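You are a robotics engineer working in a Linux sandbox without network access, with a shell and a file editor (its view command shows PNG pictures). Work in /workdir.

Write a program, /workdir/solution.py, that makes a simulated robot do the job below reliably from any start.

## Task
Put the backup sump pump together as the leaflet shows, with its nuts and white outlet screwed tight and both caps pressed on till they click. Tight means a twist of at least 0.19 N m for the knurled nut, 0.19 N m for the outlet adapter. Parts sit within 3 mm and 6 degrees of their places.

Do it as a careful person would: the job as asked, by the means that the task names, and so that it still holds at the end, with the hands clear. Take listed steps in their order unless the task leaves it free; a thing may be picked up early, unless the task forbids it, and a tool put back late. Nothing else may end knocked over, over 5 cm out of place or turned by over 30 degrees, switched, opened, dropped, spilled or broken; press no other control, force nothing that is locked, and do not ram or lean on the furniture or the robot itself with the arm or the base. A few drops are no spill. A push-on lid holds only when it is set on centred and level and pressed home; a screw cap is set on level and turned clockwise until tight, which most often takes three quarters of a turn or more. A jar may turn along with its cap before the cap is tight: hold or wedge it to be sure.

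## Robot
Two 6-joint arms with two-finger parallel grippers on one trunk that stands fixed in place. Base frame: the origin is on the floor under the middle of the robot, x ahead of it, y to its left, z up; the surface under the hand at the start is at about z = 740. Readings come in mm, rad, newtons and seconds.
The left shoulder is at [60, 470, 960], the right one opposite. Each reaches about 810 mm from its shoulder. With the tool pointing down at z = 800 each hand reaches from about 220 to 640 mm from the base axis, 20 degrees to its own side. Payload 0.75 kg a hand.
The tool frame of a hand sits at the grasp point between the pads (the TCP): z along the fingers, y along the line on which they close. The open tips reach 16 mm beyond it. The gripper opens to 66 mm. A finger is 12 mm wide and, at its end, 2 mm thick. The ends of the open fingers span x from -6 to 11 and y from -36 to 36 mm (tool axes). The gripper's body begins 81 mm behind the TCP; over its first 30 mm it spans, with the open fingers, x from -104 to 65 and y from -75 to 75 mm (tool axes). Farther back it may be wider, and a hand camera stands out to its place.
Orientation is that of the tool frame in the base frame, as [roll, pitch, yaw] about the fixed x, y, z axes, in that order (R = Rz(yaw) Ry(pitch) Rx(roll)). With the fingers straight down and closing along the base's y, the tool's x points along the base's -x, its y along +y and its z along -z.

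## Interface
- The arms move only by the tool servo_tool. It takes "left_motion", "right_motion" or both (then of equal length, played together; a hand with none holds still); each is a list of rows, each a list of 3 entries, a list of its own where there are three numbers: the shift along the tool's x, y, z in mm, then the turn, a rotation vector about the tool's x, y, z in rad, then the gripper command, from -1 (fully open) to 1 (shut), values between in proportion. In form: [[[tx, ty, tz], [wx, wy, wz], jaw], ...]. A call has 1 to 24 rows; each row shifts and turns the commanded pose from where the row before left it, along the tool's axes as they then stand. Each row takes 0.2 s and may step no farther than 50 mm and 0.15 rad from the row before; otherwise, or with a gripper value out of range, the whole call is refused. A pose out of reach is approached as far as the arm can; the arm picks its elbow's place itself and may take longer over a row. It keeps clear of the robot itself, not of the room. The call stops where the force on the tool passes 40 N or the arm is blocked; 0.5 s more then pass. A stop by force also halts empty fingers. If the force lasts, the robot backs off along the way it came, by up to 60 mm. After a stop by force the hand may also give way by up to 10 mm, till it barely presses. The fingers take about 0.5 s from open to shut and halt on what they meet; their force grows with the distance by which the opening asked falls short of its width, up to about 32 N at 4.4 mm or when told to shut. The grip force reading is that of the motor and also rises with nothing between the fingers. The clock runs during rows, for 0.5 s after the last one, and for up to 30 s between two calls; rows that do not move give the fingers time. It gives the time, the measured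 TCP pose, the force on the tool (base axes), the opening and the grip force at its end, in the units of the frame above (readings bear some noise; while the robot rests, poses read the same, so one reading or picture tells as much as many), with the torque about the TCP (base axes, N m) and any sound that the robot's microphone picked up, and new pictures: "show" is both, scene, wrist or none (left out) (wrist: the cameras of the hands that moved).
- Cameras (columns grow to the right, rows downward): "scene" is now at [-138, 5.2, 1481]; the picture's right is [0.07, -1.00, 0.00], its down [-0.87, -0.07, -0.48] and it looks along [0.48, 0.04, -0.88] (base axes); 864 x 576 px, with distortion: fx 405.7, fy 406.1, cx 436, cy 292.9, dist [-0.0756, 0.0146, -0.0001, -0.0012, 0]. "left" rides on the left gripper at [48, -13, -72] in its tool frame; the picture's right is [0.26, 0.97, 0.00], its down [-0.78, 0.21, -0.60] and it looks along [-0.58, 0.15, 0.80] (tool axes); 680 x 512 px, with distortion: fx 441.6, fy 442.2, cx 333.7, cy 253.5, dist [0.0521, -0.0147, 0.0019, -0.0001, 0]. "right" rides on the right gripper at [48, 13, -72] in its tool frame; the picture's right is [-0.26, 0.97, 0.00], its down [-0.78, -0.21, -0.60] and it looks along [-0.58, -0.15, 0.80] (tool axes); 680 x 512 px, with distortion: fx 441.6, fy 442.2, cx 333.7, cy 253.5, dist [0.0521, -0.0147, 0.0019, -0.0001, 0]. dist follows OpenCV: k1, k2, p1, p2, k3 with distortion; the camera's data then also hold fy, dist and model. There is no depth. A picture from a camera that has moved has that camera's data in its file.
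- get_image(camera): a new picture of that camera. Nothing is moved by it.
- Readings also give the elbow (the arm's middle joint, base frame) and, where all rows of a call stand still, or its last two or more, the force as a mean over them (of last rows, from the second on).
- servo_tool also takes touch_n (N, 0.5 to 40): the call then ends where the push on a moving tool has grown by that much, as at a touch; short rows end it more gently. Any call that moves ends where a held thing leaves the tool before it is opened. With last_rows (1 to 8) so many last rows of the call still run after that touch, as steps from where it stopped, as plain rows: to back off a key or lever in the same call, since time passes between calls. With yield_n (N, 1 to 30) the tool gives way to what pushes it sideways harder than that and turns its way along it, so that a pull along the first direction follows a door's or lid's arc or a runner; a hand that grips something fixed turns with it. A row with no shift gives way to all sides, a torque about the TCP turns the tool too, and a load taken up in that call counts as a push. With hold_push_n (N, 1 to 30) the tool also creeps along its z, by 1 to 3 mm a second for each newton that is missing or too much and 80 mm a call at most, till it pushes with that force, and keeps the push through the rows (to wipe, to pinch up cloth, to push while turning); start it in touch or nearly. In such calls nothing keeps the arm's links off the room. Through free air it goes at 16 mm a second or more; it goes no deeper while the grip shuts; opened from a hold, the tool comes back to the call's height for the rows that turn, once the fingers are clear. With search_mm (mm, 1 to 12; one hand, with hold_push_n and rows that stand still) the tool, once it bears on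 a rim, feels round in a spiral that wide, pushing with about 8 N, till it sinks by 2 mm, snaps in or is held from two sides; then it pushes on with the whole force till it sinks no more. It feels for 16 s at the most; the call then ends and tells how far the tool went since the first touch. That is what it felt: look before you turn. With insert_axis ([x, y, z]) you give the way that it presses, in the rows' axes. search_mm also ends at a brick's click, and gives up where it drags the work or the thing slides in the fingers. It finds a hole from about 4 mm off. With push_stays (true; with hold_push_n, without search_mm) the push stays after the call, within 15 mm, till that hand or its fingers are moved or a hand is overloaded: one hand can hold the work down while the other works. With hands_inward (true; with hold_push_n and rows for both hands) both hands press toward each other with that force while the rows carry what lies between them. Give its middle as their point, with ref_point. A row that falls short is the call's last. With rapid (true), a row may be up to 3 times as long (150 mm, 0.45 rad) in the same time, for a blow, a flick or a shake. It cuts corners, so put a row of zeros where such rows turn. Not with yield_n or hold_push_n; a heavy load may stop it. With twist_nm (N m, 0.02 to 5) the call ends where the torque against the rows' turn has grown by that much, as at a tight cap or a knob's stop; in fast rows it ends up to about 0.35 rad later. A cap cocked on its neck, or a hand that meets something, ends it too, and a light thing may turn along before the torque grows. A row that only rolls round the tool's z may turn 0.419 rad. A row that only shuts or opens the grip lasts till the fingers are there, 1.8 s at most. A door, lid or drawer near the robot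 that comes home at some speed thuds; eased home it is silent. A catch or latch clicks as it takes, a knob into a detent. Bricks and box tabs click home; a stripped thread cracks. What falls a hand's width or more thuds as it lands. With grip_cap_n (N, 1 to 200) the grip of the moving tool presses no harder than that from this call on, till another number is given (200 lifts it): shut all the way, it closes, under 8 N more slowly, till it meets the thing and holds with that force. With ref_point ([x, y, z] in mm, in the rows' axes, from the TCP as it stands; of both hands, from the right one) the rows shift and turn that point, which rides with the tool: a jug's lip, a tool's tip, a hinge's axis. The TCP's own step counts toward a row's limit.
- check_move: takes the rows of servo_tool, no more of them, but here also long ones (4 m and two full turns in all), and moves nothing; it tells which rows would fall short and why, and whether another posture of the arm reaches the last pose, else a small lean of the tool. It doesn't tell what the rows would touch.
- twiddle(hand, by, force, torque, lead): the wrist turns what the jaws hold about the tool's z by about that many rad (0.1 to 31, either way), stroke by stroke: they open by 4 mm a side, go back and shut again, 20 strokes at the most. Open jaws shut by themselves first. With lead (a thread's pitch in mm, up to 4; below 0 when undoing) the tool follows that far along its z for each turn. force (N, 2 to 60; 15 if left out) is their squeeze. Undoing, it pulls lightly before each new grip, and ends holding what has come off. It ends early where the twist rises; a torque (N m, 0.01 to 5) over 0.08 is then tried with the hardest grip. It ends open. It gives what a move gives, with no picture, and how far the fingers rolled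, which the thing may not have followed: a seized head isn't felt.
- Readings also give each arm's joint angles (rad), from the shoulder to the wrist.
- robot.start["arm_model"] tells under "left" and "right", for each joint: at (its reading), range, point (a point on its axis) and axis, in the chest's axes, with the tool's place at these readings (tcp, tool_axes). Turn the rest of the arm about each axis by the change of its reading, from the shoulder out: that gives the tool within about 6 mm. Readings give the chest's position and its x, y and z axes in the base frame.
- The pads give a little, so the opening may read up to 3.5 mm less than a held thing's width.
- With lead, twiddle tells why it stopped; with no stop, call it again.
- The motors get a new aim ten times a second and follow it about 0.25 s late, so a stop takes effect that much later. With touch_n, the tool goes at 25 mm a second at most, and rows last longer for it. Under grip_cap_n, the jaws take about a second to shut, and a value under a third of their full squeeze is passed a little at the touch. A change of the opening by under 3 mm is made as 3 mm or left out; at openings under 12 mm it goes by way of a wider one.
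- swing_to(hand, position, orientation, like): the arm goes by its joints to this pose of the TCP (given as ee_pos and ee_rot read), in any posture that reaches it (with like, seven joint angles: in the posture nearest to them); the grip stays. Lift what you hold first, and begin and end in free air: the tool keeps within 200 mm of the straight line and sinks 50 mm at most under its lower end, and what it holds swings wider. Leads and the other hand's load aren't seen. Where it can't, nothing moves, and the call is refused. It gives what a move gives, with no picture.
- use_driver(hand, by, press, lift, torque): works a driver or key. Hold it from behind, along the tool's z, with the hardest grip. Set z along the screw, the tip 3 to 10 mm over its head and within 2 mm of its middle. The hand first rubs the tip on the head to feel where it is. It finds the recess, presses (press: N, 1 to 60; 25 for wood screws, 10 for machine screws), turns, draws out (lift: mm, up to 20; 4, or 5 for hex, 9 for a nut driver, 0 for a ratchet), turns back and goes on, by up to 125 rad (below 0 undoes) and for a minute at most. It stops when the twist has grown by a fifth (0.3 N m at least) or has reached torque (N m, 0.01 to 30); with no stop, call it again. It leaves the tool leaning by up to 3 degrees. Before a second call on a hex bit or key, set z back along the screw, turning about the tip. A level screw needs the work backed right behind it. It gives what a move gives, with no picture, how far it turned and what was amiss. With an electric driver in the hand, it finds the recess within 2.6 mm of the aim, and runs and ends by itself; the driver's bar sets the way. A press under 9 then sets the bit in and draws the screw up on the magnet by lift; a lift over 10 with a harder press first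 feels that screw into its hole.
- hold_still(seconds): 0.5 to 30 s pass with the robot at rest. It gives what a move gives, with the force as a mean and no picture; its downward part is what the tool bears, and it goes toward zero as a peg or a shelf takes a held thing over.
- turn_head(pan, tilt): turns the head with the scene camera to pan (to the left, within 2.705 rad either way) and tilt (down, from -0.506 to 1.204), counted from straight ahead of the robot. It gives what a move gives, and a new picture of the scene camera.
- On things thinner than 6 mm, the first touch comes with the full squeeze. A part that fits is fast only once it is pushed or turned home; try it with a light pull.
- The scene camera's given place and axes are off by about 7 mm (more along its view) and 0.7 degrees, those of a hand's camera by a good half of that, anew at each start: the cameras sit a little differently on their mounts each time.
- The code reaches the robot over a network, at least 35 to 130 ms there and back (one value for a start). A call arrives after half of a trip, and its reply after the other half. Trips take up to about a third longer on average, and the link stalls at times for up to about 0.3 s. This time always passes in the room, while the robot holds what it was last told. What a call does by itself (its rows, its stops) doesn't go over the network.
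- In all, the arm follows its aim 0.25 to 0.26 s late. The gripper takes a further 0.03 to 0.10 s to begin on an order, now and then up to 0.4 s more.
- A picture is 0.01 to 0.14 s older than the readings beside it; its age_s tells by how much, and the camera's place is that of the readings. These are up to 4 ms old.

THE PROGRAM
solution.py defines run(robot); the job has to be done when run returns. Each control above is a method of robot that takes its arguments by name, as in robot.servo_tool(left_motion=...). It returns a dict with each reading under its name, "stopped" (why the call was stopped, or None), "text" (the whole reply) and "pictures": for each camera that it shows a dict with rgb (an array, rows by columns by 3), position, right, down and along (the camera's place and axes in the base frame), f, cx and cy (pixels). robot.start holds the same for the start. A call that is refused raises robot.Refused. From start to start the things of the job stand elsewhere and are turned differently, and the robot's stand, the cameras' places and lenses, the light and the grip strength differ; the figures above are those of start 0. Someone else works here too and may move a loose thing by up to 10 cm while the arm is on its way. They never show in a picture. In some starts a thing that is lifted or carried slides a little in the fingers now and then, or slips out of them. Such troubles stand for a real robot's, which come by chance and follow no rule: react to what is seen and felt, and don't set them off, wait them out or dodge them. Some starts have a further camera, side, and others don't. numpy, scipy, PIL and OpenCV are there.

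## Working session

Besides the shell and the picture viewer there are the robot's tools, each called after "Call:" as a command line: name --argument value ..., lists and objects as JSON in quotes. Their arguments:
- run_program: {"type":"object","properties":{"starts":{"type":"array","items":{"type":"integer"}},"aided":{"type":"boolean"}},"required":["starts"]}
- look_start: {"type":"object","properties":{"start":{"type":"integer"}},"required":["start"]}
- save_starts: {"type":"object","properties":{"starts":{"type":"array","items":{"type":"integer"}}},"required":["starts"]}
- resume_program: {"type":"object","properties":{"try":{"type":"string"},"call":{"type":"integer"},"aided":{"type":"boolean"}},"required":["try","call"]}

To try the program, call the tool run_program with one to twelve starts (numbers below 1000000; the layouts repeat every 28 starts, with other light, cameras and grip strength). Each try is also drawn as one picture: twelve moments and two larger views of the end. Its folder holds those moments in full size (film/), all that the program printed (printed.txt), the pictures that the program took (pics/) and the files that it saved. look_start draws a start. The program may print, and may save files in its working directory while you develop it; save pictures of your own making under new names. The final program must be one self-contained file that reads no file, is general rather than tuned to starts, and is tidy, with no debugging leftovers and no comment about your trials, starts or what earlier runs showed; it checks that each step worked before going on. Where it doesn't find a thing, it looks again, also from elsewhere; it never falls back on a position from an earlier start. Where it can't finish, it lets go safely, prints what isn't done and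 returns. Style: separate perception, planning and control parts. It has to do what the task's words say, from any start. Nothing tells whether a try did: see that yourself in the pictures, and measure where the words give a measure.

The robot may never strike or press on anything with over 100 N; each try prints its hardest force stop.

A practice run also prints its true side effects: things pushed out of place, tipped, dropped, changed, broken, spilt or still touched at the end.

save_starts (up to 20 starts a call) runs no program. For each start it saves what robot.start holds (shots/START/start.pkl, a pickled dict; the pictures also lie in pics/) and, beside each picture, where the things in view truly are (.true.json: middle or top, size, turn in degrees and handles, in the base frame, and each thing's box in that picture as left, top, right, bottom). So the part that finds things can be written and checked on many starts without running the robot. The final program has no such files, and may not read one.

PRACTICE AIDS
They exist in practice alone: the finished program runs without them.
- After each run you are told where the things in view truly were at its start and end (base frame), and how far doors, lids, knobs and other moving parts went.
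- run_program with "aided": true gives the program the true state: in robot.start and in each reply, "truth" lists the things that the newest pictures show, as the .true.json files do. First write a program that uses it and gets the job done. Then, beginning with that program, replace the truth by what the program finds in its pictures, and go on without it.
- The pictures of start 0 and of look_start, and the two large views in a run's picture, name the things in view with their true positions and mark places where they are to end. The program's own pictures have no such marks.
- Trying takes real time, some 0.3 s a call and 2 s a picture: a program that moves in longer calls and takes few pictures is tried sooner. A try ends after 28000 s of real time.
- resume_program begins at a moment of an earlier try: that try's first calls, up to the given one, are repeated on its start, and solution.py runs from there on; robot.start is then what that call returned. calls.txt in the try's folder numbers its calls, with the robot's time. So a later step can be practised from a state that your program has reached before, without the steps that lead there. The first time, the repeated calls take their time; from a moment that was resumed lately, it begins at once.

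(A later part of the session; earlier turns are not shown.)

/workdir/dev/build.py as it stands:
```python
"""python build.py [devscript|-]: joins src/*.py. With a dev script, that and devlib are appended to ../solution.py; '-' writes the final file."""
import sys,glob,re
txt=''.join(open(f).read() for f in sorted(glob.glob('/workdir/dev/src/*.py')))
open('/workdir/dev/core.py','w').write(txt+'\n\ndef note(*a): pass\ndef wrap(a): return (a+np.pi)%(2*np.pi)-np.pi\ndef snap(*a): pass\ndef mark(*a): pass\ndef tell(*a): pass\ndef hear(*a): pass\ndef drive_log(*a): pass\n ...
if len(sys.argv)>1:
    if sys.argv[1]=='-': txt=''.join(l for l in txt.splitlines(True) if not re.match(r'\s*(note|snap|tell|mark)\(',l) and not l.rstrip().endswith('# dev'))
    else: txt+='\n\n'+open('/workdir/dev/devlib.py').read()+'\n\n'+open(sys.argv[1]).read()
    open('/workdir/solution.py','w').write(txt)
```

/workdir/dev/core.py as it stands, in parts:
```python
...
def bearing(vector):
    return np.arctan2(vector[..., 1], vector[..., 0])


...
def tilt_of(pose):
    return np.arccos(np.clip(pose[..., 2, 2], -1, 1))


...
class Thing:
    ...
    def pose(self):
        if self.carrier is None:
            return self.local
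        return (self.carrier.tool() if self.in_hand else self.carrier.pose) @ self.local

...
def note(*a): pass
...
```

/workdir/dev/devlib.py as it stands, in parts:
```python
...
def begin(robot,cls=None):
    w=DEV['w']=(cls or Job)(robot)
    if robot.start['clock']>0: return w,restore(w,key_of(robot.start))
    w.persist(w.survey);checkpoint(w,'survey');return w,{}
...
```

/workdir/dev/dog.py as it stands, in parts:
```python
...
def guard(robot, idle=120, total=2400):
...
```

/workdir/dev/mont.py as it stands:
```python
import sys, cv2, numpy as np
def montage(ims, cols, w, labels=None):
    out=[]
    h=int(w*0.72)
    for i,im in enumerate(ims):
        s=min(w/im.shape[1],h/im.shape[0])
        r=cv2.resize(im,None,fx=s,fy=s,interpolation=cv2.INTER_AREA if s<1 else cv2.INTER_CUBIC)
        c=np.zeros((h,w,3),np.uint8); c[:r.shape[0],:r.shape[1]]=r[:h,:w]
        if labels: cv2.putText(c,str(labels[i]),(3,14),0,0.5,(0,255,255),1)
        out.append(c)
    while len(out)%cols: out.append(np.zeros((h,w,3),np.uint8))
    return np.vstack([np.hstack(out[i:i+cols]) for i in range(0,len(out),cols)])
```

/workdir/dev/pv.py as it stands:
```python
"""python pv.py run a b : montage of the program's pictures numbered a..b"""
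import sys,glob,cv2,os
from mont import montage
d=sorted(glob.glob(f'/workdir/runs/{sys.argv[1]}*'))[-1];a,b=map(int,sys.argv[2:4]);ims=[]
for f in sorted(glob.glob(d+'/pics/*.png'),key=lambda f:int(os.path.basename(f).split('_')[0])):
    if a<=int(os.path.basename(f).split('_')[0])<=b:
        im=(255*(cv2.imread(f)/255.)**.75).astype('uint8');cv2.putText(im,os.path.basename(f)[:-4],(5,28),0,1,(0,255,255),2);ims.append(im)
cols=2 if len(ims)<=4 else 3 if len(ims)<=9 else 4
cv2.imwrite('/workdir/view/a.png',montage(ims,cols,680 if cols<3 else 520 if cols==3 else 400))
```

Call:
run_program --starts '[1039,1040,1041,1042,1043,1044,1045]'

```text
start 1039: the program ran to its end; ended at 1353 s after 584 calls; force stops 0; side effects: none; picture: runs/062_start1039/film.png
truly, at the start (base frame, mm): pump housing middle [414.0, 80.0, 782.0], turned -94.0 degrees; impeller shaft middle [540.0, -95.0, 782.0], turned -90.0 degrees; impeller middle [380.0, 580.0, 766.0], turned 141.0 degrees; seal ring middle [328.0, 386.0, 755.0], turned -86.0 degrees; pump motor middle [487.0, 347.0, 776.0], turned 168.0 degrees; check poppet middle [587.0, -158.0, 759.0], turned -55.0 degrees; riser pipe middle [303.0, -105.0, 780.0], turned 96.0 degrees; float rod middle [540.0, -215.0, 811.0], turned -90.0 degrees; float bumper middle [344.0, -283.0, 747.0], turned 70.0 degrees; float middle [643.0, -269.0, 765.0], turned 157.0 degrees; knurled nut middle [291.0, 170.0, 748.0], turned -72.0 degrees; knurled nut middle [449.0, -135.0, 748.0], turned -175.0 degrees; knurled nut middle [532.0, 209.0, 748.0], turned -112.0 degrees; terminal cap middle [603.0, 490.0, 750.0], turned -108.0 degrees; outlet adapter middle [347.0, -176.0, 763.0], turned -57.0 degrees;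 float stop middle [238.0, 66.0, 749.0], turned 77.0 degrees
truly, at the end (base frame, mm): pump housing middle [414.0, 80.0, 782.0], turned -94.0 degrees; seal ring middle [413.0, 87.0, 789.0], turned -75.0 degrees; pump motor middle [424.0, 86.0, 828.0], turned -94.0 degrees; riser pipe middle [406.0, -31.0, 855.0], turned 12.0 degrees; float rod middle [422.0, 202.0, 815.0], turned -127.0 degrees; float middle [423.0, 202.0, 809.0], turned -64.0 degrees; knurled nut middle [386.0, 144.0, 820.0], turned -81.0 degrees; knurled nut middle [378.0, 33.0, 820.0], turned 150.0 degrees; knurled nut middle [478.0, 82.0, 820.0], turned -139.0 degrees; terminal cap middle [414.0, 87.0, 864.0], turned -173.0 degrees; outlet adapter middle [406.0, -31.0, 814.0], turned -30.0 degrees; float stop middle [422.0, 202.0, 882.0], turned 100.0 degrees
Setback: the motor is not seen where it should be.
The nut withstands 0.37 N m.
The nut withstands 0.37 N m.
The nut withstands 0.28 N m.
The nut withstands 0.33 N m.
The nut withstands 0.32 N m.
The nut withstands 0.33 N m.
The adapter withstands 0.41 N m.
The pump is together; 2 clicks were heard.

start 1040: the program ran to its end; ended at 1745 s after 755 calls; force stops 2, the hardest at 40 N; side effects: none; picture: runs/062_start1040/film.png
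truly, at the start (base frame, mm): pump housing middle [546.0, 133.0, 782.0], turned -91.0 degrees; impeller shaft middle [590.0, -95.0, 782.0], turned -90.0 degrees; impeller middle [361.0, 546.0, 766.0], turned -116.0 degrees; seal ring middle [379.0, 369.0, 755.0], turned -91.0 degrees; pump motor middle [544.0, 380.0, 776.0], turned -144.0 degrees; check poppet middle [508.0, -261.0, 759.0], turned -114.0 degrees; riser pipe middle [484.0, -323.0, 780.0], turned 91.0 degrees; float rod middle [590.0, -215.0, 811.0], turned -90.0 degrees; float bumper middle [419.0, -300.0, 747.0], turned 42.0 degrees; float middle [475.0, -139.0, 765.0], turned 33.0 degrees; knurled nut middle [521.0, -60.0, 748.0], turned 144.0 degrees; knurled nut middle [395.0, -102.0, 748.0], turned 51.0 degrees; knurled nut middle [340.0, -163.0, 748.0], turned 113.0 degrees; terminal cap middle [590.0, 579.0, 750.0], turned -77.0 degrees; outlet adapter middle [407.0, 109.0, 763.0], turned 17.0 degrees; float stop middle [448.0, -76.0, 749.0], turned -57.0 degrees
truly, at the end (base frame, mm): pump housing middle [482.0, 171.0, 782.0], turned -98.0 degrees; impeller shaft middle [484.0, 177.0, 784.0], turned 113.0 degrees; impeller middle [484.0, 177.0, 790.0], turned -137.0 degrees; seal ring middle [484.0, 178.0, 789.0], turned -82.0 degrees; pump motor middle [494.0, 176.0, 828.0], turned -98.0 degrees; check poppet middle [468.0, 61.0, 795.0], turned -9.0 degrees; riser pipe middle [467.0, 60.0, 855.0], turned -151.0 degrees; float rod middle [499.0, 292.0, 815.0], turned -58.0 degrees; float bumper middle [499.0, 292.0, 777.0], turned -4.0 degrees; float middle [499.0, 292.0, 809.0], turned 92.0 degrees; knurled nut middle [444.0, 126.0, 820.0], turned -104.0 degrees; knurled nut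 middle [547.0, 168.0, 820.0], turned -44.0 degrees; knurled nut middle [459.0, 236.0, 820.0], turned 47.0 degrees; terminal cap middle [484.0, 177.0, 864.0], turned -115.0 degrees; outlet adapter middle [467.0, 60.0, 814.0], turned -60.0 degrees; float stop middle [499.0, 292.0, 882.0], turned -12.0 degrees
Setback: the ring is not on its seat.
The nut withstands 0.44 N m.
The nut withstands 0.33 N m.
The nut withstands 0.43 N m.
The nut withstands 0.47 N m.
The nut withstands 0.29 N m.
The nut withstands 0.40 N m.
The adapter withstands 0.36 N m.
Setback: the right arm was stopped on its way.
Setback: the left arm was held back on its way to the stop.
The pump is together; 2 clicks were heard.

start 1041: the program ran to its end; ended at 1479 s after 602 calls; force stops 0; side effects: none; picture: runs/062_start1041/film.png
truly, at the start (base frame, mm): pump housing middle [516.0, 111.0, 782.0], turned -92.0 degrees; impeller shaft middle [590.0, -95.0, 782.0], turned -90.0 degrees; impeller middle [406.0, 585.0, 766.0], turned -171.0 degrees; seal ring middle [371.0, 369.0, 755.0], turned -87.0 degrees; pump motor middle [561.0, 356.0, 776.0], turned -69.0 degrees; check poppet middle [408.0, -268.0, 759.0], turned 137.0 degrees; riser pipe middle [304.0, -113.0, 780.0], turned -39.0 degrees; float rod middle [590.0, -215.0, 811.0], turned -90.0 degrees; float bumper middle [504.0, -151.0, 747.0], turned 101.0 degrees; float middle [469.0, -368.0, 765.0], turned -132.0 degrees; knurled nut middle [479.0, -75.0, 748.0], turned -86.0 degrees; knurled nut middle [384.0, 214.0, 748.0], turned -20.0 degrees; knurled nut middle [296.0, 228.0, 748.0], turned 48.0 degrees; terminal cap middle [723.0, 438.0, 750.0], turned -153.0 degrees; outlet adapter middle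 [703.0, -242.0, 763.0], turned 147.0 degrees; float stop middle [403.0, -123.0, 749.0], turned -162.0 degrees
truly, at the end (base frame, mm): pump housing middle [440.0, 164.0, 782.0], turned -89.0 degrees; impeller shaft middle [440.0, 170.0, 784.0], turned 17.0 degrees; impeller middle [439.0, 170.0, 791.0], turned 137.0 degrees; seal ring middle [441.0, 171.0, 789.0], turned -67.0 degrees; pump motor middle [449.0, 171.0, 828.0], turned -89.0 degrees; check poppet middle [443.0, 52.0, 795.0], turned -57.0 degrees; riser pipe middle [443.0, 52.0, 855.0], turned -15.0 degrees; float rod middle [437.0, 286.0, 815.0], turned 146.0 degrees; float bumper middle [437.0, 286.0, 777.0], turned 89.0 degrees; float middle [438.0, 286.0, 809.0], turned -40.0 degrees; knurled nut middle [409.0, 114.0, 820.0], turned -159.0 degrees; knurled nut middle [504.0, 171.0, 820.0], turned -66.0 degrees; knurled nut middle [407.0, 225.0, 820.0], turned 51.0 degrees; terminal cap middle [439.0, 170.0, 864.0], turned 133.0 degrees; outlet adapter middle [443.0, 52.0, 814.0], turned 110.0 degrees; float stop middle [437.0, 286.0, 882.0], turned 175.0 degrees
The nut withstands 0.31 N m.
The nut withstands 0.31 N m.
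The nut withstands 0.34 N m.
The nut withstands 0.33 N m.
The nut withstands 0.39 N m.
The nut withstands 0.34 N m.
The adapter withstands 0.38 N m.
The pump is together; 2 clicks were heard.

start 1042: the program ran to its end; ended at 927 s after 199 calls; force stops 0; side effects: none; picture: runs/062_start1042/film.png
truly, at the start (base frame, mm): pump housing middle [512.0, 74.0, 782.0], turned 96.0 degrees; impeller shaft middle [640.0, -95.0, 782.0], turned -90.0 degrees; impeller middle [557.0, 623.0, 766.0], turned -177.0 degrees; seal ring middle [393.0, 383.0, 750.0], turned -91.0 degrees; pump motor middle [600.0, 349.0, 776.0], turned 122.0 degrees; check poppet middle [698.0, -206.0, 759.0], turned 116.0 degrees; riser pipe middle [500.0, -316.0, 780.0], turned 110.0 degrees; float rod middle [640.0, -215.0, 811.0], turned -90.0 degrees; float bumper middle [384.0, -40.0, 747.0], turned -15.0 degrees; float middle [543.0, -239.0, 765.0], turned -44.0 degrees; knurled nut middle [387.0, -90.0, 748.0], turned 45.0 degrees; knurled nut middle [340.0, 54.0, 748.0], turned -118.0 degrees; knurled nut middle [410.0, 272.0, 748.0], turned 7.0 degrees; terminal cap middle [555.0, 517.0, 750.0], turned -24.0 degrees; outlet adapter middle [406.0, -198.0, 763.0], turned -123.0 degrees; float stop middle [337.0, -96.0, 749.0], turned -116.0 degrees
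truly, at the end (base frame, mm): pump housing middle [432.0, 131.0, 782.0], turned 92.0 degrees; impeller shaft middle [640.0, -95.0, 782.0], turned -90.0 degrees; impeller middle [557.0, 623.0, 766.0], turned -177.0 degrees; seal ring middle [393.0, 383.0, 750.0], turned -91.0 degrees; pump motor middle [600.0, 349.0, 776.0], turned 122.0 degrees; check poppet middle [698.0, -206.0, 759.0], turned 116.0 degrees; riser pipe middle [500.0, -316.0, 780.0], turned 110.0 degrees; float rod middle [640.0, -215.0, 811.0], turned -90.0 degrees; float bumper middle [384.0, -40.0, 747.0], turned -15.0 degrees; float middle [543.0, -239.0, 765.0], turned -44.0 degrees; knurled nut middle [387.0, -90.0, 748.0], turned 45.0 degrees; knurled nut middle [340.0, 54.0, 748.0], turned -118.0 degrees; knurled nut middle [347.0, 274.0, 748.0], turned 5.0 degrees; terminal cap middle [555.0, 517.0, 750.0], turned -24.0 degrees; outlet adapter middle [406.0, -198.0, 763.0], turned -123.0 degrees; float stop middle [337.0, -96.0, 749.0], turned -116.0 degrees
Setback: the nut is not in the hand.
Setback: no way is found to bring the shaft to its place.
Setback: no way is found to bring the shaft to its place.
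Setback: no way is found to bring the shaft to its place.
Setback: no way is found to bring the shaft to its place.
Setback: no way is found to bring the shaft to its place.
Setback: no way is found to bring the shaft to its place.
Setback: no way is found to bring the shaft to its place.
Stopped: no way is found to bring the shaft to its place. Not done: fit the shaft, fit the impeller, fit the ring, fit the motor, fit the nut, fasten the nut, fit the poppet, fit the adapter, fasten the adapter, fit the riser, fit the rod, fit the bumper, fit the float, fit the cap, fit the stop.

start 1043: the program ran to its end; ended at 4095 s after 2117 calls; force stops 0; side effects: none; picture: runs/062_start1043/film.png
truly, at the start (base frame, mm): pump housing middle [526.0, 66.0, 782.0], turned -91.0 degrees; impeller shaft middle [640.0, -145.0, 782.0], turned -90.0 degrees; impeller middle [410.0, 509.0, 766.0], turned 47.0 degrees; seal ring middle [396.0, 370.0, 749.0], turned -94.0 degrees; pump motor middle [660.0, 439.0, 776.0], turned 111.0 degrees; check poppet middle [534.0, -110.0, 759.0], turned -96.0 degrees; riser pipe middle [548.0, -291.0, 780.0], turned 175.0 degrees; float rod middle [640.0, -265.0, 811.0], turned -90.0 degrees; float bumper middle [694.0, -305.0, 747.0], turned -161.0 degrees; float middle [535.0, -406.0, 765.0], turned 79.0 degrees; knurled nut middle [371.0, 44.0, 748.0], turned -166.0 degrees; knurled nut middle [628.0, 298.0, 748.0], turned 102.0 degrees; knurled nut middle [580.0, -144.0, 748.0], turned -165.0 degrees; terminal cap middle [527.0, 471.0, 750.0], turned -76.0 degrees; outlet adapter middle [425.0, -308.0, 763.0], turned 72.0 degrees; float stop middle [402.0, -129.0, 749.0], turned -147.0 degrees
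truly, at the end (base frame, mm): pump housing middle [428.0, 145.0, 782.0], turned -86.0 degrees; seal ring middle [427.0, 151.0, 789.0], turned -173.0 degrees; pump motor middle [438.0, 151.0, 828.0], turned -87.0 degrees; check poppet middle [534.0, -110.0, 759.0], turned -96.0 degrees; riser pipe middle [548.0, -291.0, 780.0], turned 175.0 degrees; float rod middle [640.0, -265.0, 811.0], turned -90.0 degrees; float bumper middle [694.0, -305.0, 747.0], turned -161.0 degrees; float middle [535.0, -406.0, 765.0], turned 79.0 degrees; knurled nut middle [371.0, 44.0, 748.0], turned -166.0 degrees; knurled nut middle [492.0, 154.0, 820.0], turned 64.0 degrees; knurled nut middle [580.0, -144.0, 748.0], turned -165.0 degrees; terminal cap middle [527.0, 471.0, 750.0], turned -76.0 degrees; outlet adapter middle [425.0, -308.0, 763.0], turned 72.0 degrees; float stop middle [402.0, -129.0, 749.0], turned -147.0 degrees; utility light switch middle [600.0, -596.0, 1204.0], turned to 50.0 degrees (shut 0.0, open 50.0)
truly, parts that move: utility light switch turns from 0 (shut) to 50 (open) degrees: 50 at the start, 50 to 50 on the way, 50 at the end
Setback: the nut is not seen where it should be.
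Setback: the nut is not in the hand.
Setback: the nut does not screw down.
Setback: the nut does not screw down.
Setback: the nut does not screw down.
Setback: the nut does not screw down.
Setback: the nut does not screw down.
Stopped: the nut does not screw down. Not done: fit the nut, fasten the nut, fit the poppet, fit the adapter, fasten the adapter, fit the riser, fit the rod, fit the bumper, fit the float, fit the cap, fit the stop.

start 1044: the program ran to its end; ended at 1542 s after 639 calls; force stops 0; side effects: none; picture: runs/062_start1044/film.png
truly, at the start (base frame, mm): pump housing middle [505.0, 114.0, 782.0], turned -90.0 degrees; impeller shaft middle [590.0, -95.0, 782.0], turned -90.0 degrees; impeller middle [397.0, 604.0, 766.0], turned 81.0 degrees; seal ring middle [335.0, 368.0, 752.0], turned -90.0 degrees; pump motor middle [554.0, 352.0, 776.0], turned -23.0 degrees; check poppet middle [392.0, -34.0, 759.0], turned 149.0 degrees; riser pipe middle [582.0, -341.0, 780.0], turned 24.0 degrees; float rod middle [590.0, -215.0, 811.0], turned -90.0 degrees; float bumper middle [613.0, 25.0, 747.0], turned -88.0 degrees; float middle [493.0, -195.0, 765.0], turned -21.0 degrees; knurled nut middle [390.0, 180.0, 748.0], turned 50.0 degrees; knurled nut middle [659.0, 133.0, 748.0], turned -166.0 degrees; knurled nut middle [408.0, -274.0, 748.0], turned 45.0 degrees; terminal cap middle [475.0, 511.0, 750.0], turned 79.0 degrees; outlet adapter middle [477.0, -80.0, 763.0], turned 114.0 degrees; float stop middle [305.0, -85.0, 749.0], turned 0.0 degrees
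truly, at the end (base frame, mm): pump housing middle [455.0, 150.0, 782.0], turned -89.0 degrees; seal ring middle [455.0, 157.0, 789.0], turned -41.0 degrees; pump motor middle [465.0, 156.0, 828.0], turned -89.0 degrees; riser pipe middle [457.0, 38.0, 855.0], turned 108.0 degrees; float rod middle [453.0, 272.0, 815.0], turned -88.0 degrees; float middle [453.0, 272.0, 809.0], turned 9.0 degrees; knurled nut middle [519.0, 157.0, 820.0], turned 45.0 degrees; knurled nut middle [422.0, 211.0, 820.0], turned 100.0 degrees; knurled nut middle [424.0, 100.0, 820.0], turned -179.0 degrees; terminal cap middle [455.0, 156.0, 864.0], turned 21.0 degrees; outlet adapter middle [457.0, 38.0, 814.0], turned 167.0 degrees; float stop middle [453.0, 272.0, 882.0], turned 54.0 degrees; utility light switch middle [550.0, -546.0, 1204.0], turned to 50.0 degrees (shut 0.0, open 50.0)
truly, parts that move: utility light switch turns from 0 (shut) to 50 (open) degrees: 50 at the start, 50 to 50 on the way, 50 at the end
The nut withstands 0.41 N m.
The nut withstands 0.32 N m.
The nut withstands 0.45 N m.
The nut withstands 0.39 N m.
The nut withstands 0.41 N m.
The nut withstands 0.40 N m.
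The adapter withstands 0.39 N m.
The pump is together; 2 clicks were heard.

start 1045: the program ran to its end; ended at 1458 s after 622 calls; force stops 0; side effects: none; picture: runs/062_start1045/film.png
truly, at the start (base frame, mm): pump housing middle [521.0, 147.0, 782.0], turned 80.0 degrees; impeller shaft middle [590.0, -95.0, 782.0], turned -90.0 degrees; impeller middle [534.0, 577.0, 766.0], turned 83.0 degrees; seal ring middle [375.0, 385.0, 755.0], turned -90.0 degrees; pump motor middle [541.0, 383.0, 776.0], turned -93.0 degrees; check poppet middle [505.0, -174.0, 759.0], turned -25.0 degrees; riser pipe middle [448.0, -147.0, 780.0], turned -144.0 degrees; float rod middle [590.0, -215.0, 811.0], turned -90.0 degrees; float bumper middle [360.0, -8.0, 747.0], turned 109.0 degrees; float middle [451.0, -273.0, 765.0], turned -114.0 degrees; knurled nut middle [306.0, 46.0, 748.0], turned 115.0 degrees; knurled nut middle [339.0, 246.0, 748.0], turned 143.0 degrees; knurled nut middle [466.0, -39.0, 748.0], turned -42.0 degrees; terminal cap middle [330.0, 504.0, 750.0], turned 117.0 degrees; outlet adapter middle [331.0, 122.0, 763.0], turned 30.0 degrees; float stop middle [403.0, -75.0, 749.0], turned -3.0 degrees
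truly, at the end (base frame, mm): pump housing middle [495.0, 163.0, 782.0], turned 78.0 degrees; impeller shaft middle [493.0, 158.0, 784.0], turned 77.0 degrees; impeller middle [493.0, 157.0, 790.0], turned 29.0 degrees; seal ring middle [494.0, 157.0, 789.0], turned -136.0 degrees; pump motor middle [484.0, 160.0, 828.0], turned 77.0 degrees; check poppet middle [518.0, 273.0, 795.0], turned 76.0 degrees; riser pipe middle [518.0, 273.0, 855.0], turned -98.0 degrees; float rod middle [468.0, 44.0, 815.0], turned -36.0 degrees; float bumper middle [468.0, 44.0, 777.0], turned 110.0 degrees; float middle [469.0, 44.0, 809.0], turned -157.0 degrees; knurled nut middle [431.0, 171.0, 820.0], turned 61.0 degrees; knurled nut middle [513.0, 96.0, 820.0], turned 29.0 degrees; knurled nut middle [536.0, 205.0, 820.0], turned -66.0 degrees; terminal cap middle [493.0, 157.0, 864.0], turned 67.0 degrees; outlet adapter middle [519.0, 273.0, 814.0], turned 62.0 degrees; float stop middle [469.0, 44.0, 882.0], turned 8.0 degrees
Setback: the ring is not in the hand.
The nut withstands 0.27 N m.
The nut withstands 0.33 N m.
The nut withstands 0.31 N m.
The nut withstands 0.32 N m.
The nut withstands 0.33 N m.
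The nut withstands 0.31 N m.
The adapter withstands 0.36 N m.
The pump is together; 2 clicks were heard.
```

```bash
cd /workdir/dev; R=../runs/062_start1043; awk '{print}' $R/calls.txt | sed -n '1p;150p;200p;250p;300p;400p;600p;800p' ; ls $R/pics | grep png | sed 's/_.*//' | sort -n | tr '\n' ' ' | cut -c1-1800; echo; R=../runs/062_start1042; ls $R/pics | grep png | sort -n | tr '\n' ' ' | sed 's/.png//g'; ls ck | grep -c .; for d in ../runs/0[45]*_start6 ../runs/0[45]*_start1014; do echo $d; grep -h "leg shaft" $d/log.txt 2>/dev/null | cut -c1-200; done; sed -n '13,14p' t18_before.txt
```

```text
1 1.4 s swing_to
150 408.0 s servo_tool
200 563.8 s servo_tool
250 654.9 s servo_tool
300 749.5 s servo_tool
400 932.8 s servo_tool
600 1328.9 s servo_tool
800 1691.9 s servo_tool
000 000 000 011 012 014 016 020 026 027 029 031 035 041 044 050 056 057 058 064 070 076 082 088 090 091 093 097 100 101 102 112 114 115 116 121 122 124 127 128 129 131 134 135 136 138 139 143 146 147 148 149 154 156 157 158 159 161 162 165 166 167 172 175 176 178 179 180 182 183 184 185 191 199 200 205 209 211 214 216 218 219 221 223 226 227 228 230 233 234 235 236 240 242 244 245 272 297 322 348 373 398 423 448 473 497 522 547 572 597 621 626 628 630 631 632 659 683 708 732 757 782 806 831 855 880 904 929 953 978 1002 1006 1008 1010 1012 1013 1041 1065 1090 1114 1138 1163 1187 1211 1236 1260 1285 1309 1333 1358 1382 1386 1388 1389 1392 1393 1423 1451 1479 1508 1536 1564 1592 1621 1649 1677 1706 1734 1762 1790 1819 1823 1825 1827 1830 1831 1856 1881 1905 1929 1953 1977 2002 2026 2050 2074 2099 2123 2147 2171 2195 

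000_left 000_right 000_scene 000_side 010_left 011_left 013_left 015_left 019_left 025_right 026_right 028_right 030_right 034_right 040_left 043_left 049_right 052_right 057_left 060_left 063_left 066_left 068_left 071_left 078_right 083_left 086_left 092_right 099_left 101_left 105_left 110_right 112_right 118_left 124_right 127_right 129_right 135_left 141_right 146_left 148_left 150_left 153_left 154_left 155_left 157_left 163_left 165_left 168_left 169_left 170_left 171_left 173_left 174_left 177_left 180_left 181_left 182_left 187_left 192_left 198_left 202_left 203_left 204_left 207_left 208_left 210_left 215_right 216_right 218_right 219_right 221_right 226_left 230_left 231_left 233_left 234_left 237_left 238_left 240_left 241_left 244_left 245_left 1102
../runs/040_start6
 213.1 leg shaft right goal 3.85 goal [0. 2.] lean 45.0
../runs/043_start6
 201.0 leg shaft right goal 3.88 goal [0.  2.1] lean 45.0
../runs/046_start6
 177.6 leg shaft right goal 3.97 goal [0.  2.2] lean 45.0
../runs/053_start1014
6 [513.  69.] -> [450. 125.]  [nut left 0.5] l138 l138 l138 0.7s
     sha:r63H15 imp:l0=0 rin:l0=19 mot:l27=7 nut:l27=2(l100/0) nut:l10=1(l120/0) nut:l0=0(l120/0) pop:{rod inf}{right bench 23}{lean55 q[ 0.67  0.97  1.07 -1.11  1.01  1.78] at [ 436. -154.]}r34>l0=2 ada:r0>l0=0(l140/0) ris:r0>l0=0 rod:r85H14 bum:l27=3 flo:r27=2 cap:l0=1 sto:l18=1 15s
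```

View /workdir/runs/062_start1042/film.png

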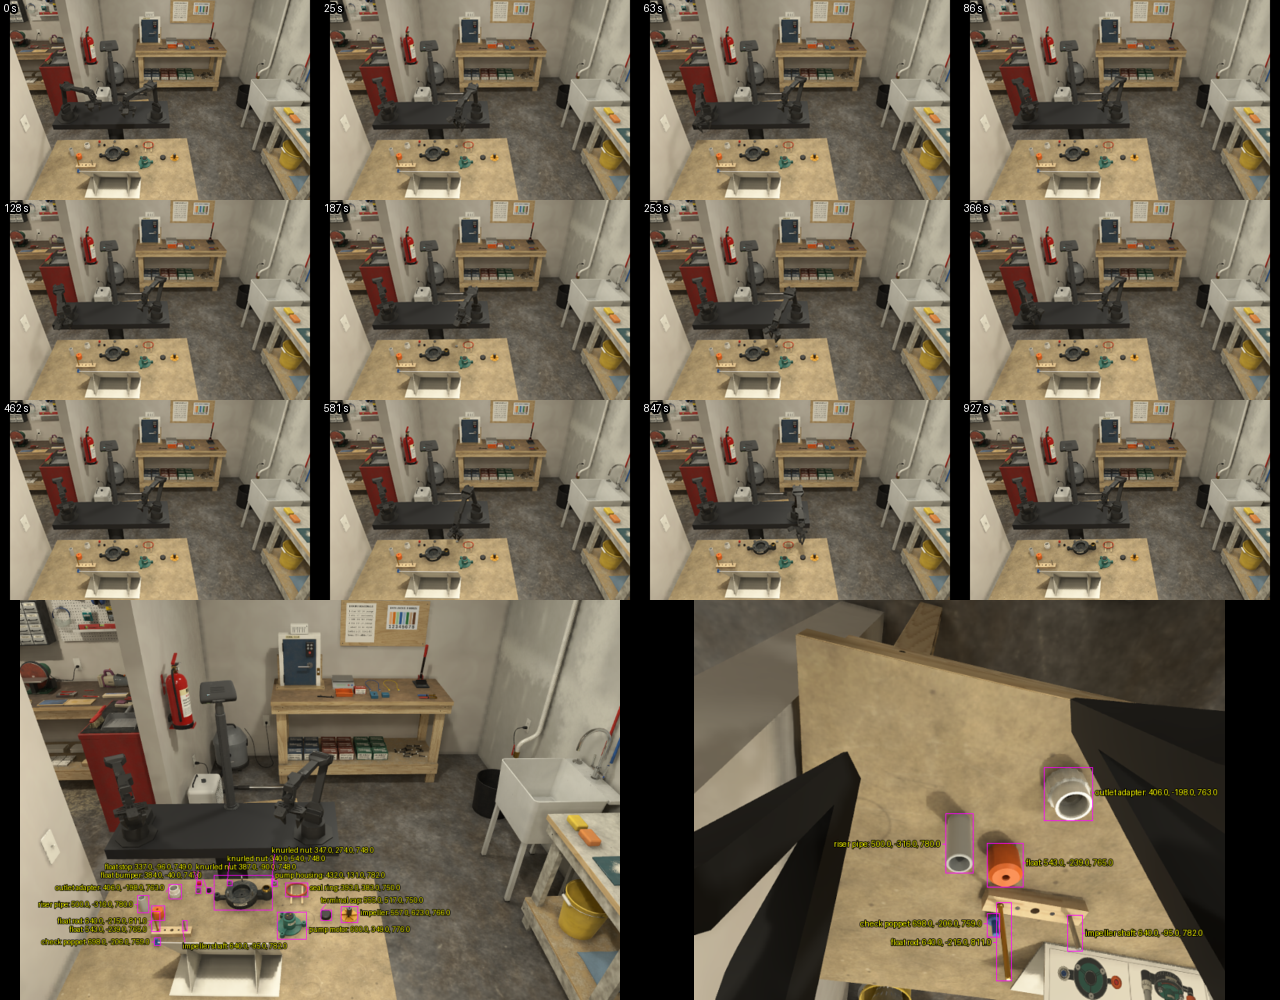

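```bash
cd /workdir/dev; python pv.py 062_start1043 233 630; cp ../view/a.png ../view/b.png; python pv.py 062_start1042 215 245; cat > y8.py <<'EOF'
def run(robot):
    robot=guard(robot,idle=400,total=4200)
    w,extra=begin(robot)
    for th in w.world.things: note('thing',th.name,th.known and (th.place,np.degrees(tilt_of(th.pose)),np.degrees(bearing(th.pose[:3,0]))))
    note('== end')
EOF
python build.py y8.py
```

```text
(no output)
```

View /workdir/view/b.png

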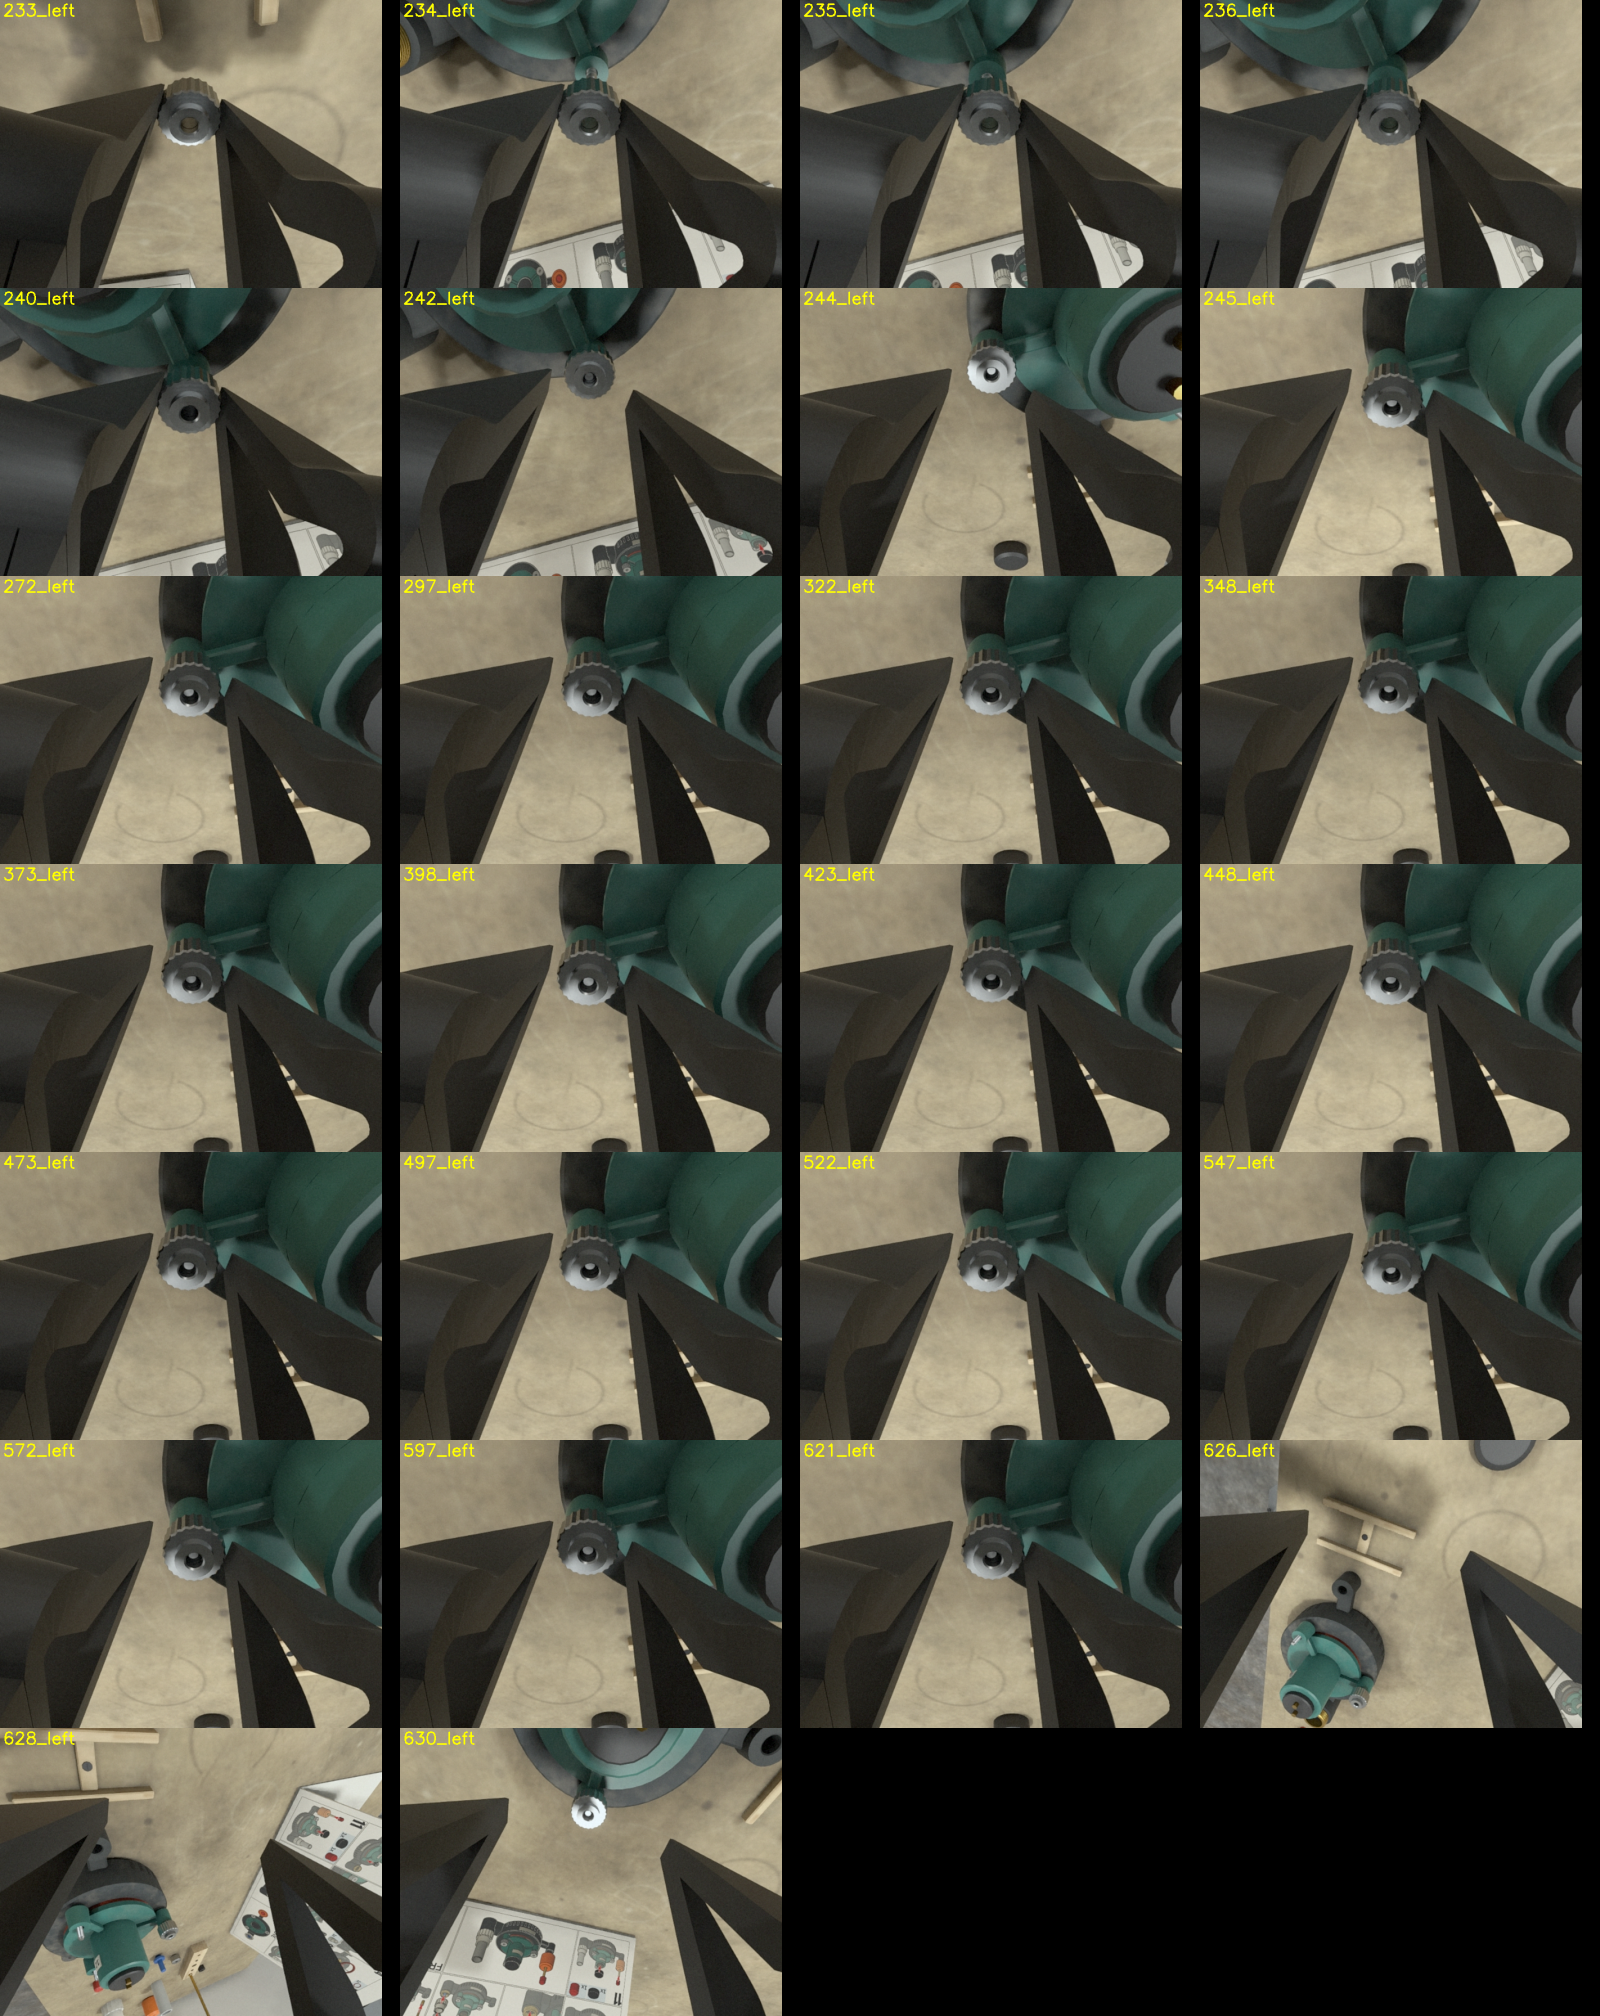

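Call:
run_program --starts '[1042]' --aided true

```text
start 1042: the program ran to its end; ended at 123 s after 30 calls; force stops 0; side effects: none; picture: runs/063_start1042/film.png
truly, at the start (base frame, mm): pump housing middle [512.0, 74.0, 782.0], turned 96.0 degrees; impeller shaft middle [640.0, -95.0, 782.0], turned -90.0 degrees; impeller middle [557.0, 623.0, 766.0], turned -177.0 degrees; seal ring middle [393.0, 383.0, 750.0], turned -91.0 degrees; pump motor middle [600.0, 349.0, 776.0], turned 122.0 degrees; check poppet middle [698.0, -206.0, 759.0], turned 116.0 degrees; riser pipe middle [500.0, -316.0, 780.0], turned 110.0 degrees; float rod middle [640.0, -215.0, 811.0], turned -90.0 degrees; float bumper middle [384.0, -40.0, 747.0], turned -15.0 degrees; float middle [543.0, -239.0, 765.0], turned -44.0 degrees; knurled nut middle [387.0, -90.0, 748.0], turned 45.0 degrees; knurled nut middle [340.0, 54.0, 748.0], turned -118.0 degrees; knurled nut middle [410.0, 272.0, 748.0], turned 7.0 degrees; terminal cap middle [555.0, 517.0, 750.0], turned -24.0 degrees; outlet adapter middle [406.0, -198.0, 763.0], turned -123.0 degrees; float stop middle [337.0, -96.0, 749.0], turned -116.0 degrees
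truly, at the end (base frame, mm): pump housing middle [512.0, 74.0, 782.0], turned 96.0 degrees; impeller shaft middle [640.0, -95.0, 782.0], turned -90.0 degrees; impeller middle [557.0, 623.0, 766.0], turned -177.0 degrees; seal ring middle [393.0, 383.0, 750.0], turned -91.0 degrees; pump motor middle [600.0, 349.0, 776.0], turned 122.0 degrees; check poppet middle [698.0, -206.0, 759.0], turned 116.0 degrees; riser pipe middle [500.0, -316.0, 780.0], turned 110.0 degrees; float rod middle [640.0, -215.0, 811.0], turned -90.0 degrees; float bumper middle [384.0, -40.0, 747.0], turned -15.0 degrees; float middle [543.0, -239.0, 765.0], turned -44.0 degrees; knurled nut middle [387.0, -90.0, 748.0], turned 45.0 degrees; knurled nut middle [340.0, 54.0, 748.0], turned -118.0 degrees; knurled nut middle [410.0, 272.0, 748.0], turned 7.0 degrees; terminal cap middle [555.0, 517.0, 750.0], turned -24.0 degrees; outlet adapter middle [406.0, -198.0, 763.0], turned -123.0 degrees; float stop middle [337.0, -96.0, 749.0], turned -116.0 degrees
```

```bash
cd /workdir/dev; cp final_d.py ../solution.py; d=$(ls -d ../runs/*_start1042 | tail -1); echo $d; cut -c1-170 $d/log.txt | grep -v '?' | head -120; grep -E '\? (rod|rack)' $d/log.txt | cut -c1-150 | head -60
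```

```text
../runs/063_start1042
   0.8   anchor None [-0.   0.  -0.   0.1  0.1 -0. ] F [2.5, -2.9, 1.4] M [0.19, 0.07, 0.01]
   6.7   anchor None [ 0.   0.  -0.1  0.   0.4  0. ] F [-2.2, -4.8, -4.4] M [0.16, -0.06, -0.01]
  88.1     pic 1 left seen ring motor housing | miss
  88.1         housing q0.87 c0.86 s3 n208 sh0.28
  88.1         motor q0.92 c0.81 s2 n218 sh0.64
  88.1     pic 2 left seen motor housing | miss
  88.1         housing q0.86 c0.87 s1 n363 sh0.65
  88.1     pic 3 left seen housing | miss
  88.1         housing q0.83 c0.80 s0 n302 sh0.72
  88.1     pic 4 left seen adapter housing riser | miss
  88.1         housing q0.73 c0.77 s0 n544 sh0.94
  88.1         motor q0.86 c0.88 s0 n206 sh0.90
  88.1         ring q0.74 c0.88 s0 n121 sh0.72
  88.1     pic 5 left seen ring motor housing | miss
  88.1         housing q0.86 c0.84 s8 n333 sh1.00
  88.1         riser q0.85 c0.75 s1 n119 sh1.00
  88.1         adapter q0.89 c0.85 s0 n129 sh1.00
  88.1     pic 6 right seen float adapter housing riser | miss
  88.1         float q1.00 c0.66 s0 n93 sh0.85
  88.1     pic 7 right seen float | miss
  88.1         housing q0.80 c0.78 s1 n551 sh0.88
  88.1         ring q0.90 c0.86 s0 n36 sh0.44
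  88.1         motor q0.69 c0.72 s2 n33 sh0.06
  88.1     pic 8 right seen ring motor housing | miss
  88.1         housing q0.75 c0.78 s0 n388 sh0.83
  88.1         ring q0.81 c0.84 s0 n139 sh1.00
  88.1     pic 9 right seen ring housing | miss
  88.1         housing q0.87 c0.83 s0 n252 sh0.52
  88.1         adapter q0.84 c0.94 s1 n119 sh1.00
  88.1         float q0.97 c0.84 s1 n77 sh1.00
  88.1     pic 10 right seen float adapter housing | miss
  88.1         housing q0.86 c0.91 s0 n510 sh1.00
  88.1         motor q0.87 c0.88 s1 n346 sh0.95
  88.1         ring q0.80 c0.88 s0 n165 sh0.75
  88.1     pic 11 left seen nut nut bumper stop housing ring motor nut | miss
  88.1         housing q0.87 c0.83 s1 n208 sh0.29
  88.1         motor q0.92 c0.80 s0 n208 sh0.63
  88.1     pic 12 left seen motor poppet housing | miss
  88.1         housing q0.86 c0.87 s0 n350 sh0.65
  88.1         poppet q0.82 c0.75 s1 n36 sh1.00
  88.1         riser q0.80 c0.96 s0 n20 sh0.39
  88.1         float q1.00 c0.84 s0 n11 sh0.15
  88.1     pic 13 left seen float shaft housing poppet rod riser rack | miss
  88.1         housing q0.84 c0.81 s0 n302 sh0.72
  88.1         adapter q0.87 c0.95 s0 n102 sh1.00
  88.1         riser q0.87 c0.96 s0 n46 sh1.00
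  88.1         nut q0.86 c0.93 s0 n29 sh1.00
  88.1         float q0.74 c0.87 s2 n38 sh0.53
  88.1         nut q0.95 c0.82 s0 n31 sh1.00
  88.1         bumper q0.87 c0.87 s0 n34 sh1.00
  88.1         stop q0.96 c0.86 s1 n32 sh1.00
  88.1         rack q0.97 c0.77 s0 n63 sh0.34
  88.1         shaft q0.99 c0.71 s0 n30 sh1.00
  88.1     pic 14 left seen adapter nut nut bumper stop float shaft housing riser rack | miss
  88.1         housing q0.72 c0.77 s0 n530 sh0.94
  88.1         motor q0.85 c0.90 s0 n200 sh0.90
  88.1         ring q0.73 c0.88 s0 n120 sh0.72
  88.1         nut q0.96 c0.90 s0 n30 sh1.00
  88.1         nut q0.86 c0.92 s2 n15 sh0.22
  88.1         shaft q0.95 c0.69 s0 n27 sh0.81
  88.1         rack q0.98 c0.81 s0 n42 sh0.24
  88.1     pic 15 left seen nut shaft housing ring motor nut rack | miss
  88.1         housing q0.87 c0.87 s0 n335 sh1.00
  88.1         riser q0.85 c0.76 s0 n120 sh1.00
  88.1         float q0.98 c0.74 s0 n96 sh1.00
  88.1         adapter q0.90 c0.85 s0 n130 sh1.00
  88.1         nut q0.94 c0.86 s1 n32 sh1.00
  88.1         stop q0.99 c0.79 s0 n26 sh1.00
  88.1         bumper q1.00 c0.84 s0 n28 sh1.00
  88.1         nut q0.92 c0.81 s0 n29 sh1.00
  88.1         nut q0.69 c0.76 s1 n15 sh1.00
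  88.1         motor q0.92 c0.86 s1 n36 sh0.28
  88.1         ring q0.76 c0.78 s1 n27 sh0.42
  88.1         rack q0.94 c0.81 s3 n63 sh0.22
  88.1         poppet q0.89 c0.85 s7 n20 sh0.38
  88.1     pic 16 right seen adapter nut nut bumper stop float housing ring motor nut poppet riser rack | miss
  88.1         float q1.00 c0.65 s0 n93 sh0.85
  88.1         rod q0.99 c0.79 s2 n66 sh1.00
  88.1         rack q0.99 c0.83 s0 n216 sh1.00
  88.1         poppet q0.84 c0.80 s0 n39 sh1.00
  88.1         shaft q0.91 c0.82 s0 n29 sh1.00
  88.1     pic 17 right seen float shaft poppet rod rack | miss
  88.1         housing q0.81 c0.78 s0 n561 sh0.88
  88.1         rack q0.98 c0.81 s0 n157 sh0.68
  88.1         ring q0.87 c0.86 s0 n36 sh0.45
  88.1         poppet q0.78 c0.89 s0 n19 sh0.44
  88.1         motor q0.66 c0.84 s1 n30 sh0.07
  88.1         shaft q0.94 c0.72 s0 n33 sh1.00
  88.1         nut q1.00 c0.84 s0 n8 sh0.36
  88.1     pic 18 right seen shaft housing ring motor nut poppet rack | miss
  88.1         housing q0.76 c0.79 s0 n389 sh0.84
  88.1         ring q0.81 c0.83 s0 n139 sh1.00
  88.1         nut q0.96 c0.94 s0 n29 sh1.00
  88.1         nut q0.92 c0.81 s0 n29 sh1.00
  88.1     pic 19 right seen ring nut nut housing | miss
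  88.1         housing q0.87 c0.83 s0 n252 sh0.52
  88.1         adapter q0.84 c0.94 s0 n119 sh1.00
  88.1         float q0.97 c0.84 s0 n77 sh1.00
  88.1         nut q0.97 c0.93 s0 n31 sh1.00
  88.1         rack q0.95 c0.78 s1 n177 sh1.00
  88.1         bumper q0.72 c0.79 s0 n39 sh1.00
  88.1         stop q1.00 c0.86 s0 n32 sh1.00
  88.1         poppet q0.83 c0.81 s0 n35 sh1.00
  88.1         rod q1.00 c0.84 s0 n35 sh0.84
  88.1         shaft q0.83 c0.69 s0 n29 sh1.00
  88.1     pic 20 right seen adapter nut bumper stop float shaft housing poppet rod rack | miss
  88.1 search ['impeller', 'cap'] left 167.78 [385.8 388.8 947.1]
 103.6         ring q0.63 c0.93 s0 n299 sh0.88
 103.6     pic 21 left seen ring impeller cap | miss
 103.6 search [] left 135.58 [555.5 389.4 947.1]
 111.4         motor q0.83 c0.91 s1 n278 sh0.60
 111.4         impeller q0.90 c0.70 s1 n110 sh0.97
 111.4         cap q0.95 c0.92 s0 n99 sh1.00
 111.4     pic 22 left seen motor impeller cap | miss
 111.4 search [] left 109.21 [563.4 707.2 904.2]
 121.5         impeller q0.87 c0.61 s1 n58 sh0.47
 121.5     pic 23 left seen impeller | miss
 122.8 [real 90] CHECKPOINT survey call 30 122.8_7038_-3716
 122.8 thing housing (array([516.3,  76.9, 740.1]), 0.14961574557096946, 96.68692071719238)
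 122.8 thing rack (array([ 645.8, -145.4,  739.9]), 0.07838612297341112, 90.7074043938829)
  88.1       ? rod [ 610.7 -170.   744. ] t0 y0 q0.60 c0.57 s0 n67 sh1.00 b0.87
  88.1       ? rod [ 612.7 -174.4  744. ] t0 y0 q0.69 c0.60 s0 n67 sh1.00 b0.85
  88.1       ? rod [ 617.8 -177.9  744. ] t0 y0 q0.69 c0.61 s0 n65 sh1.00 b0.86
  88.1       ? rod [ 646.9 -201.8  744. ] t0 y0 q0.89 c0.75 s0 n61 sh1.00 b0.95
  88.1       ? rack [ 645.2 -144.   740. ] t0 y0 q0.95 c0.77 s0 n186 sh0.92 b1.00
```

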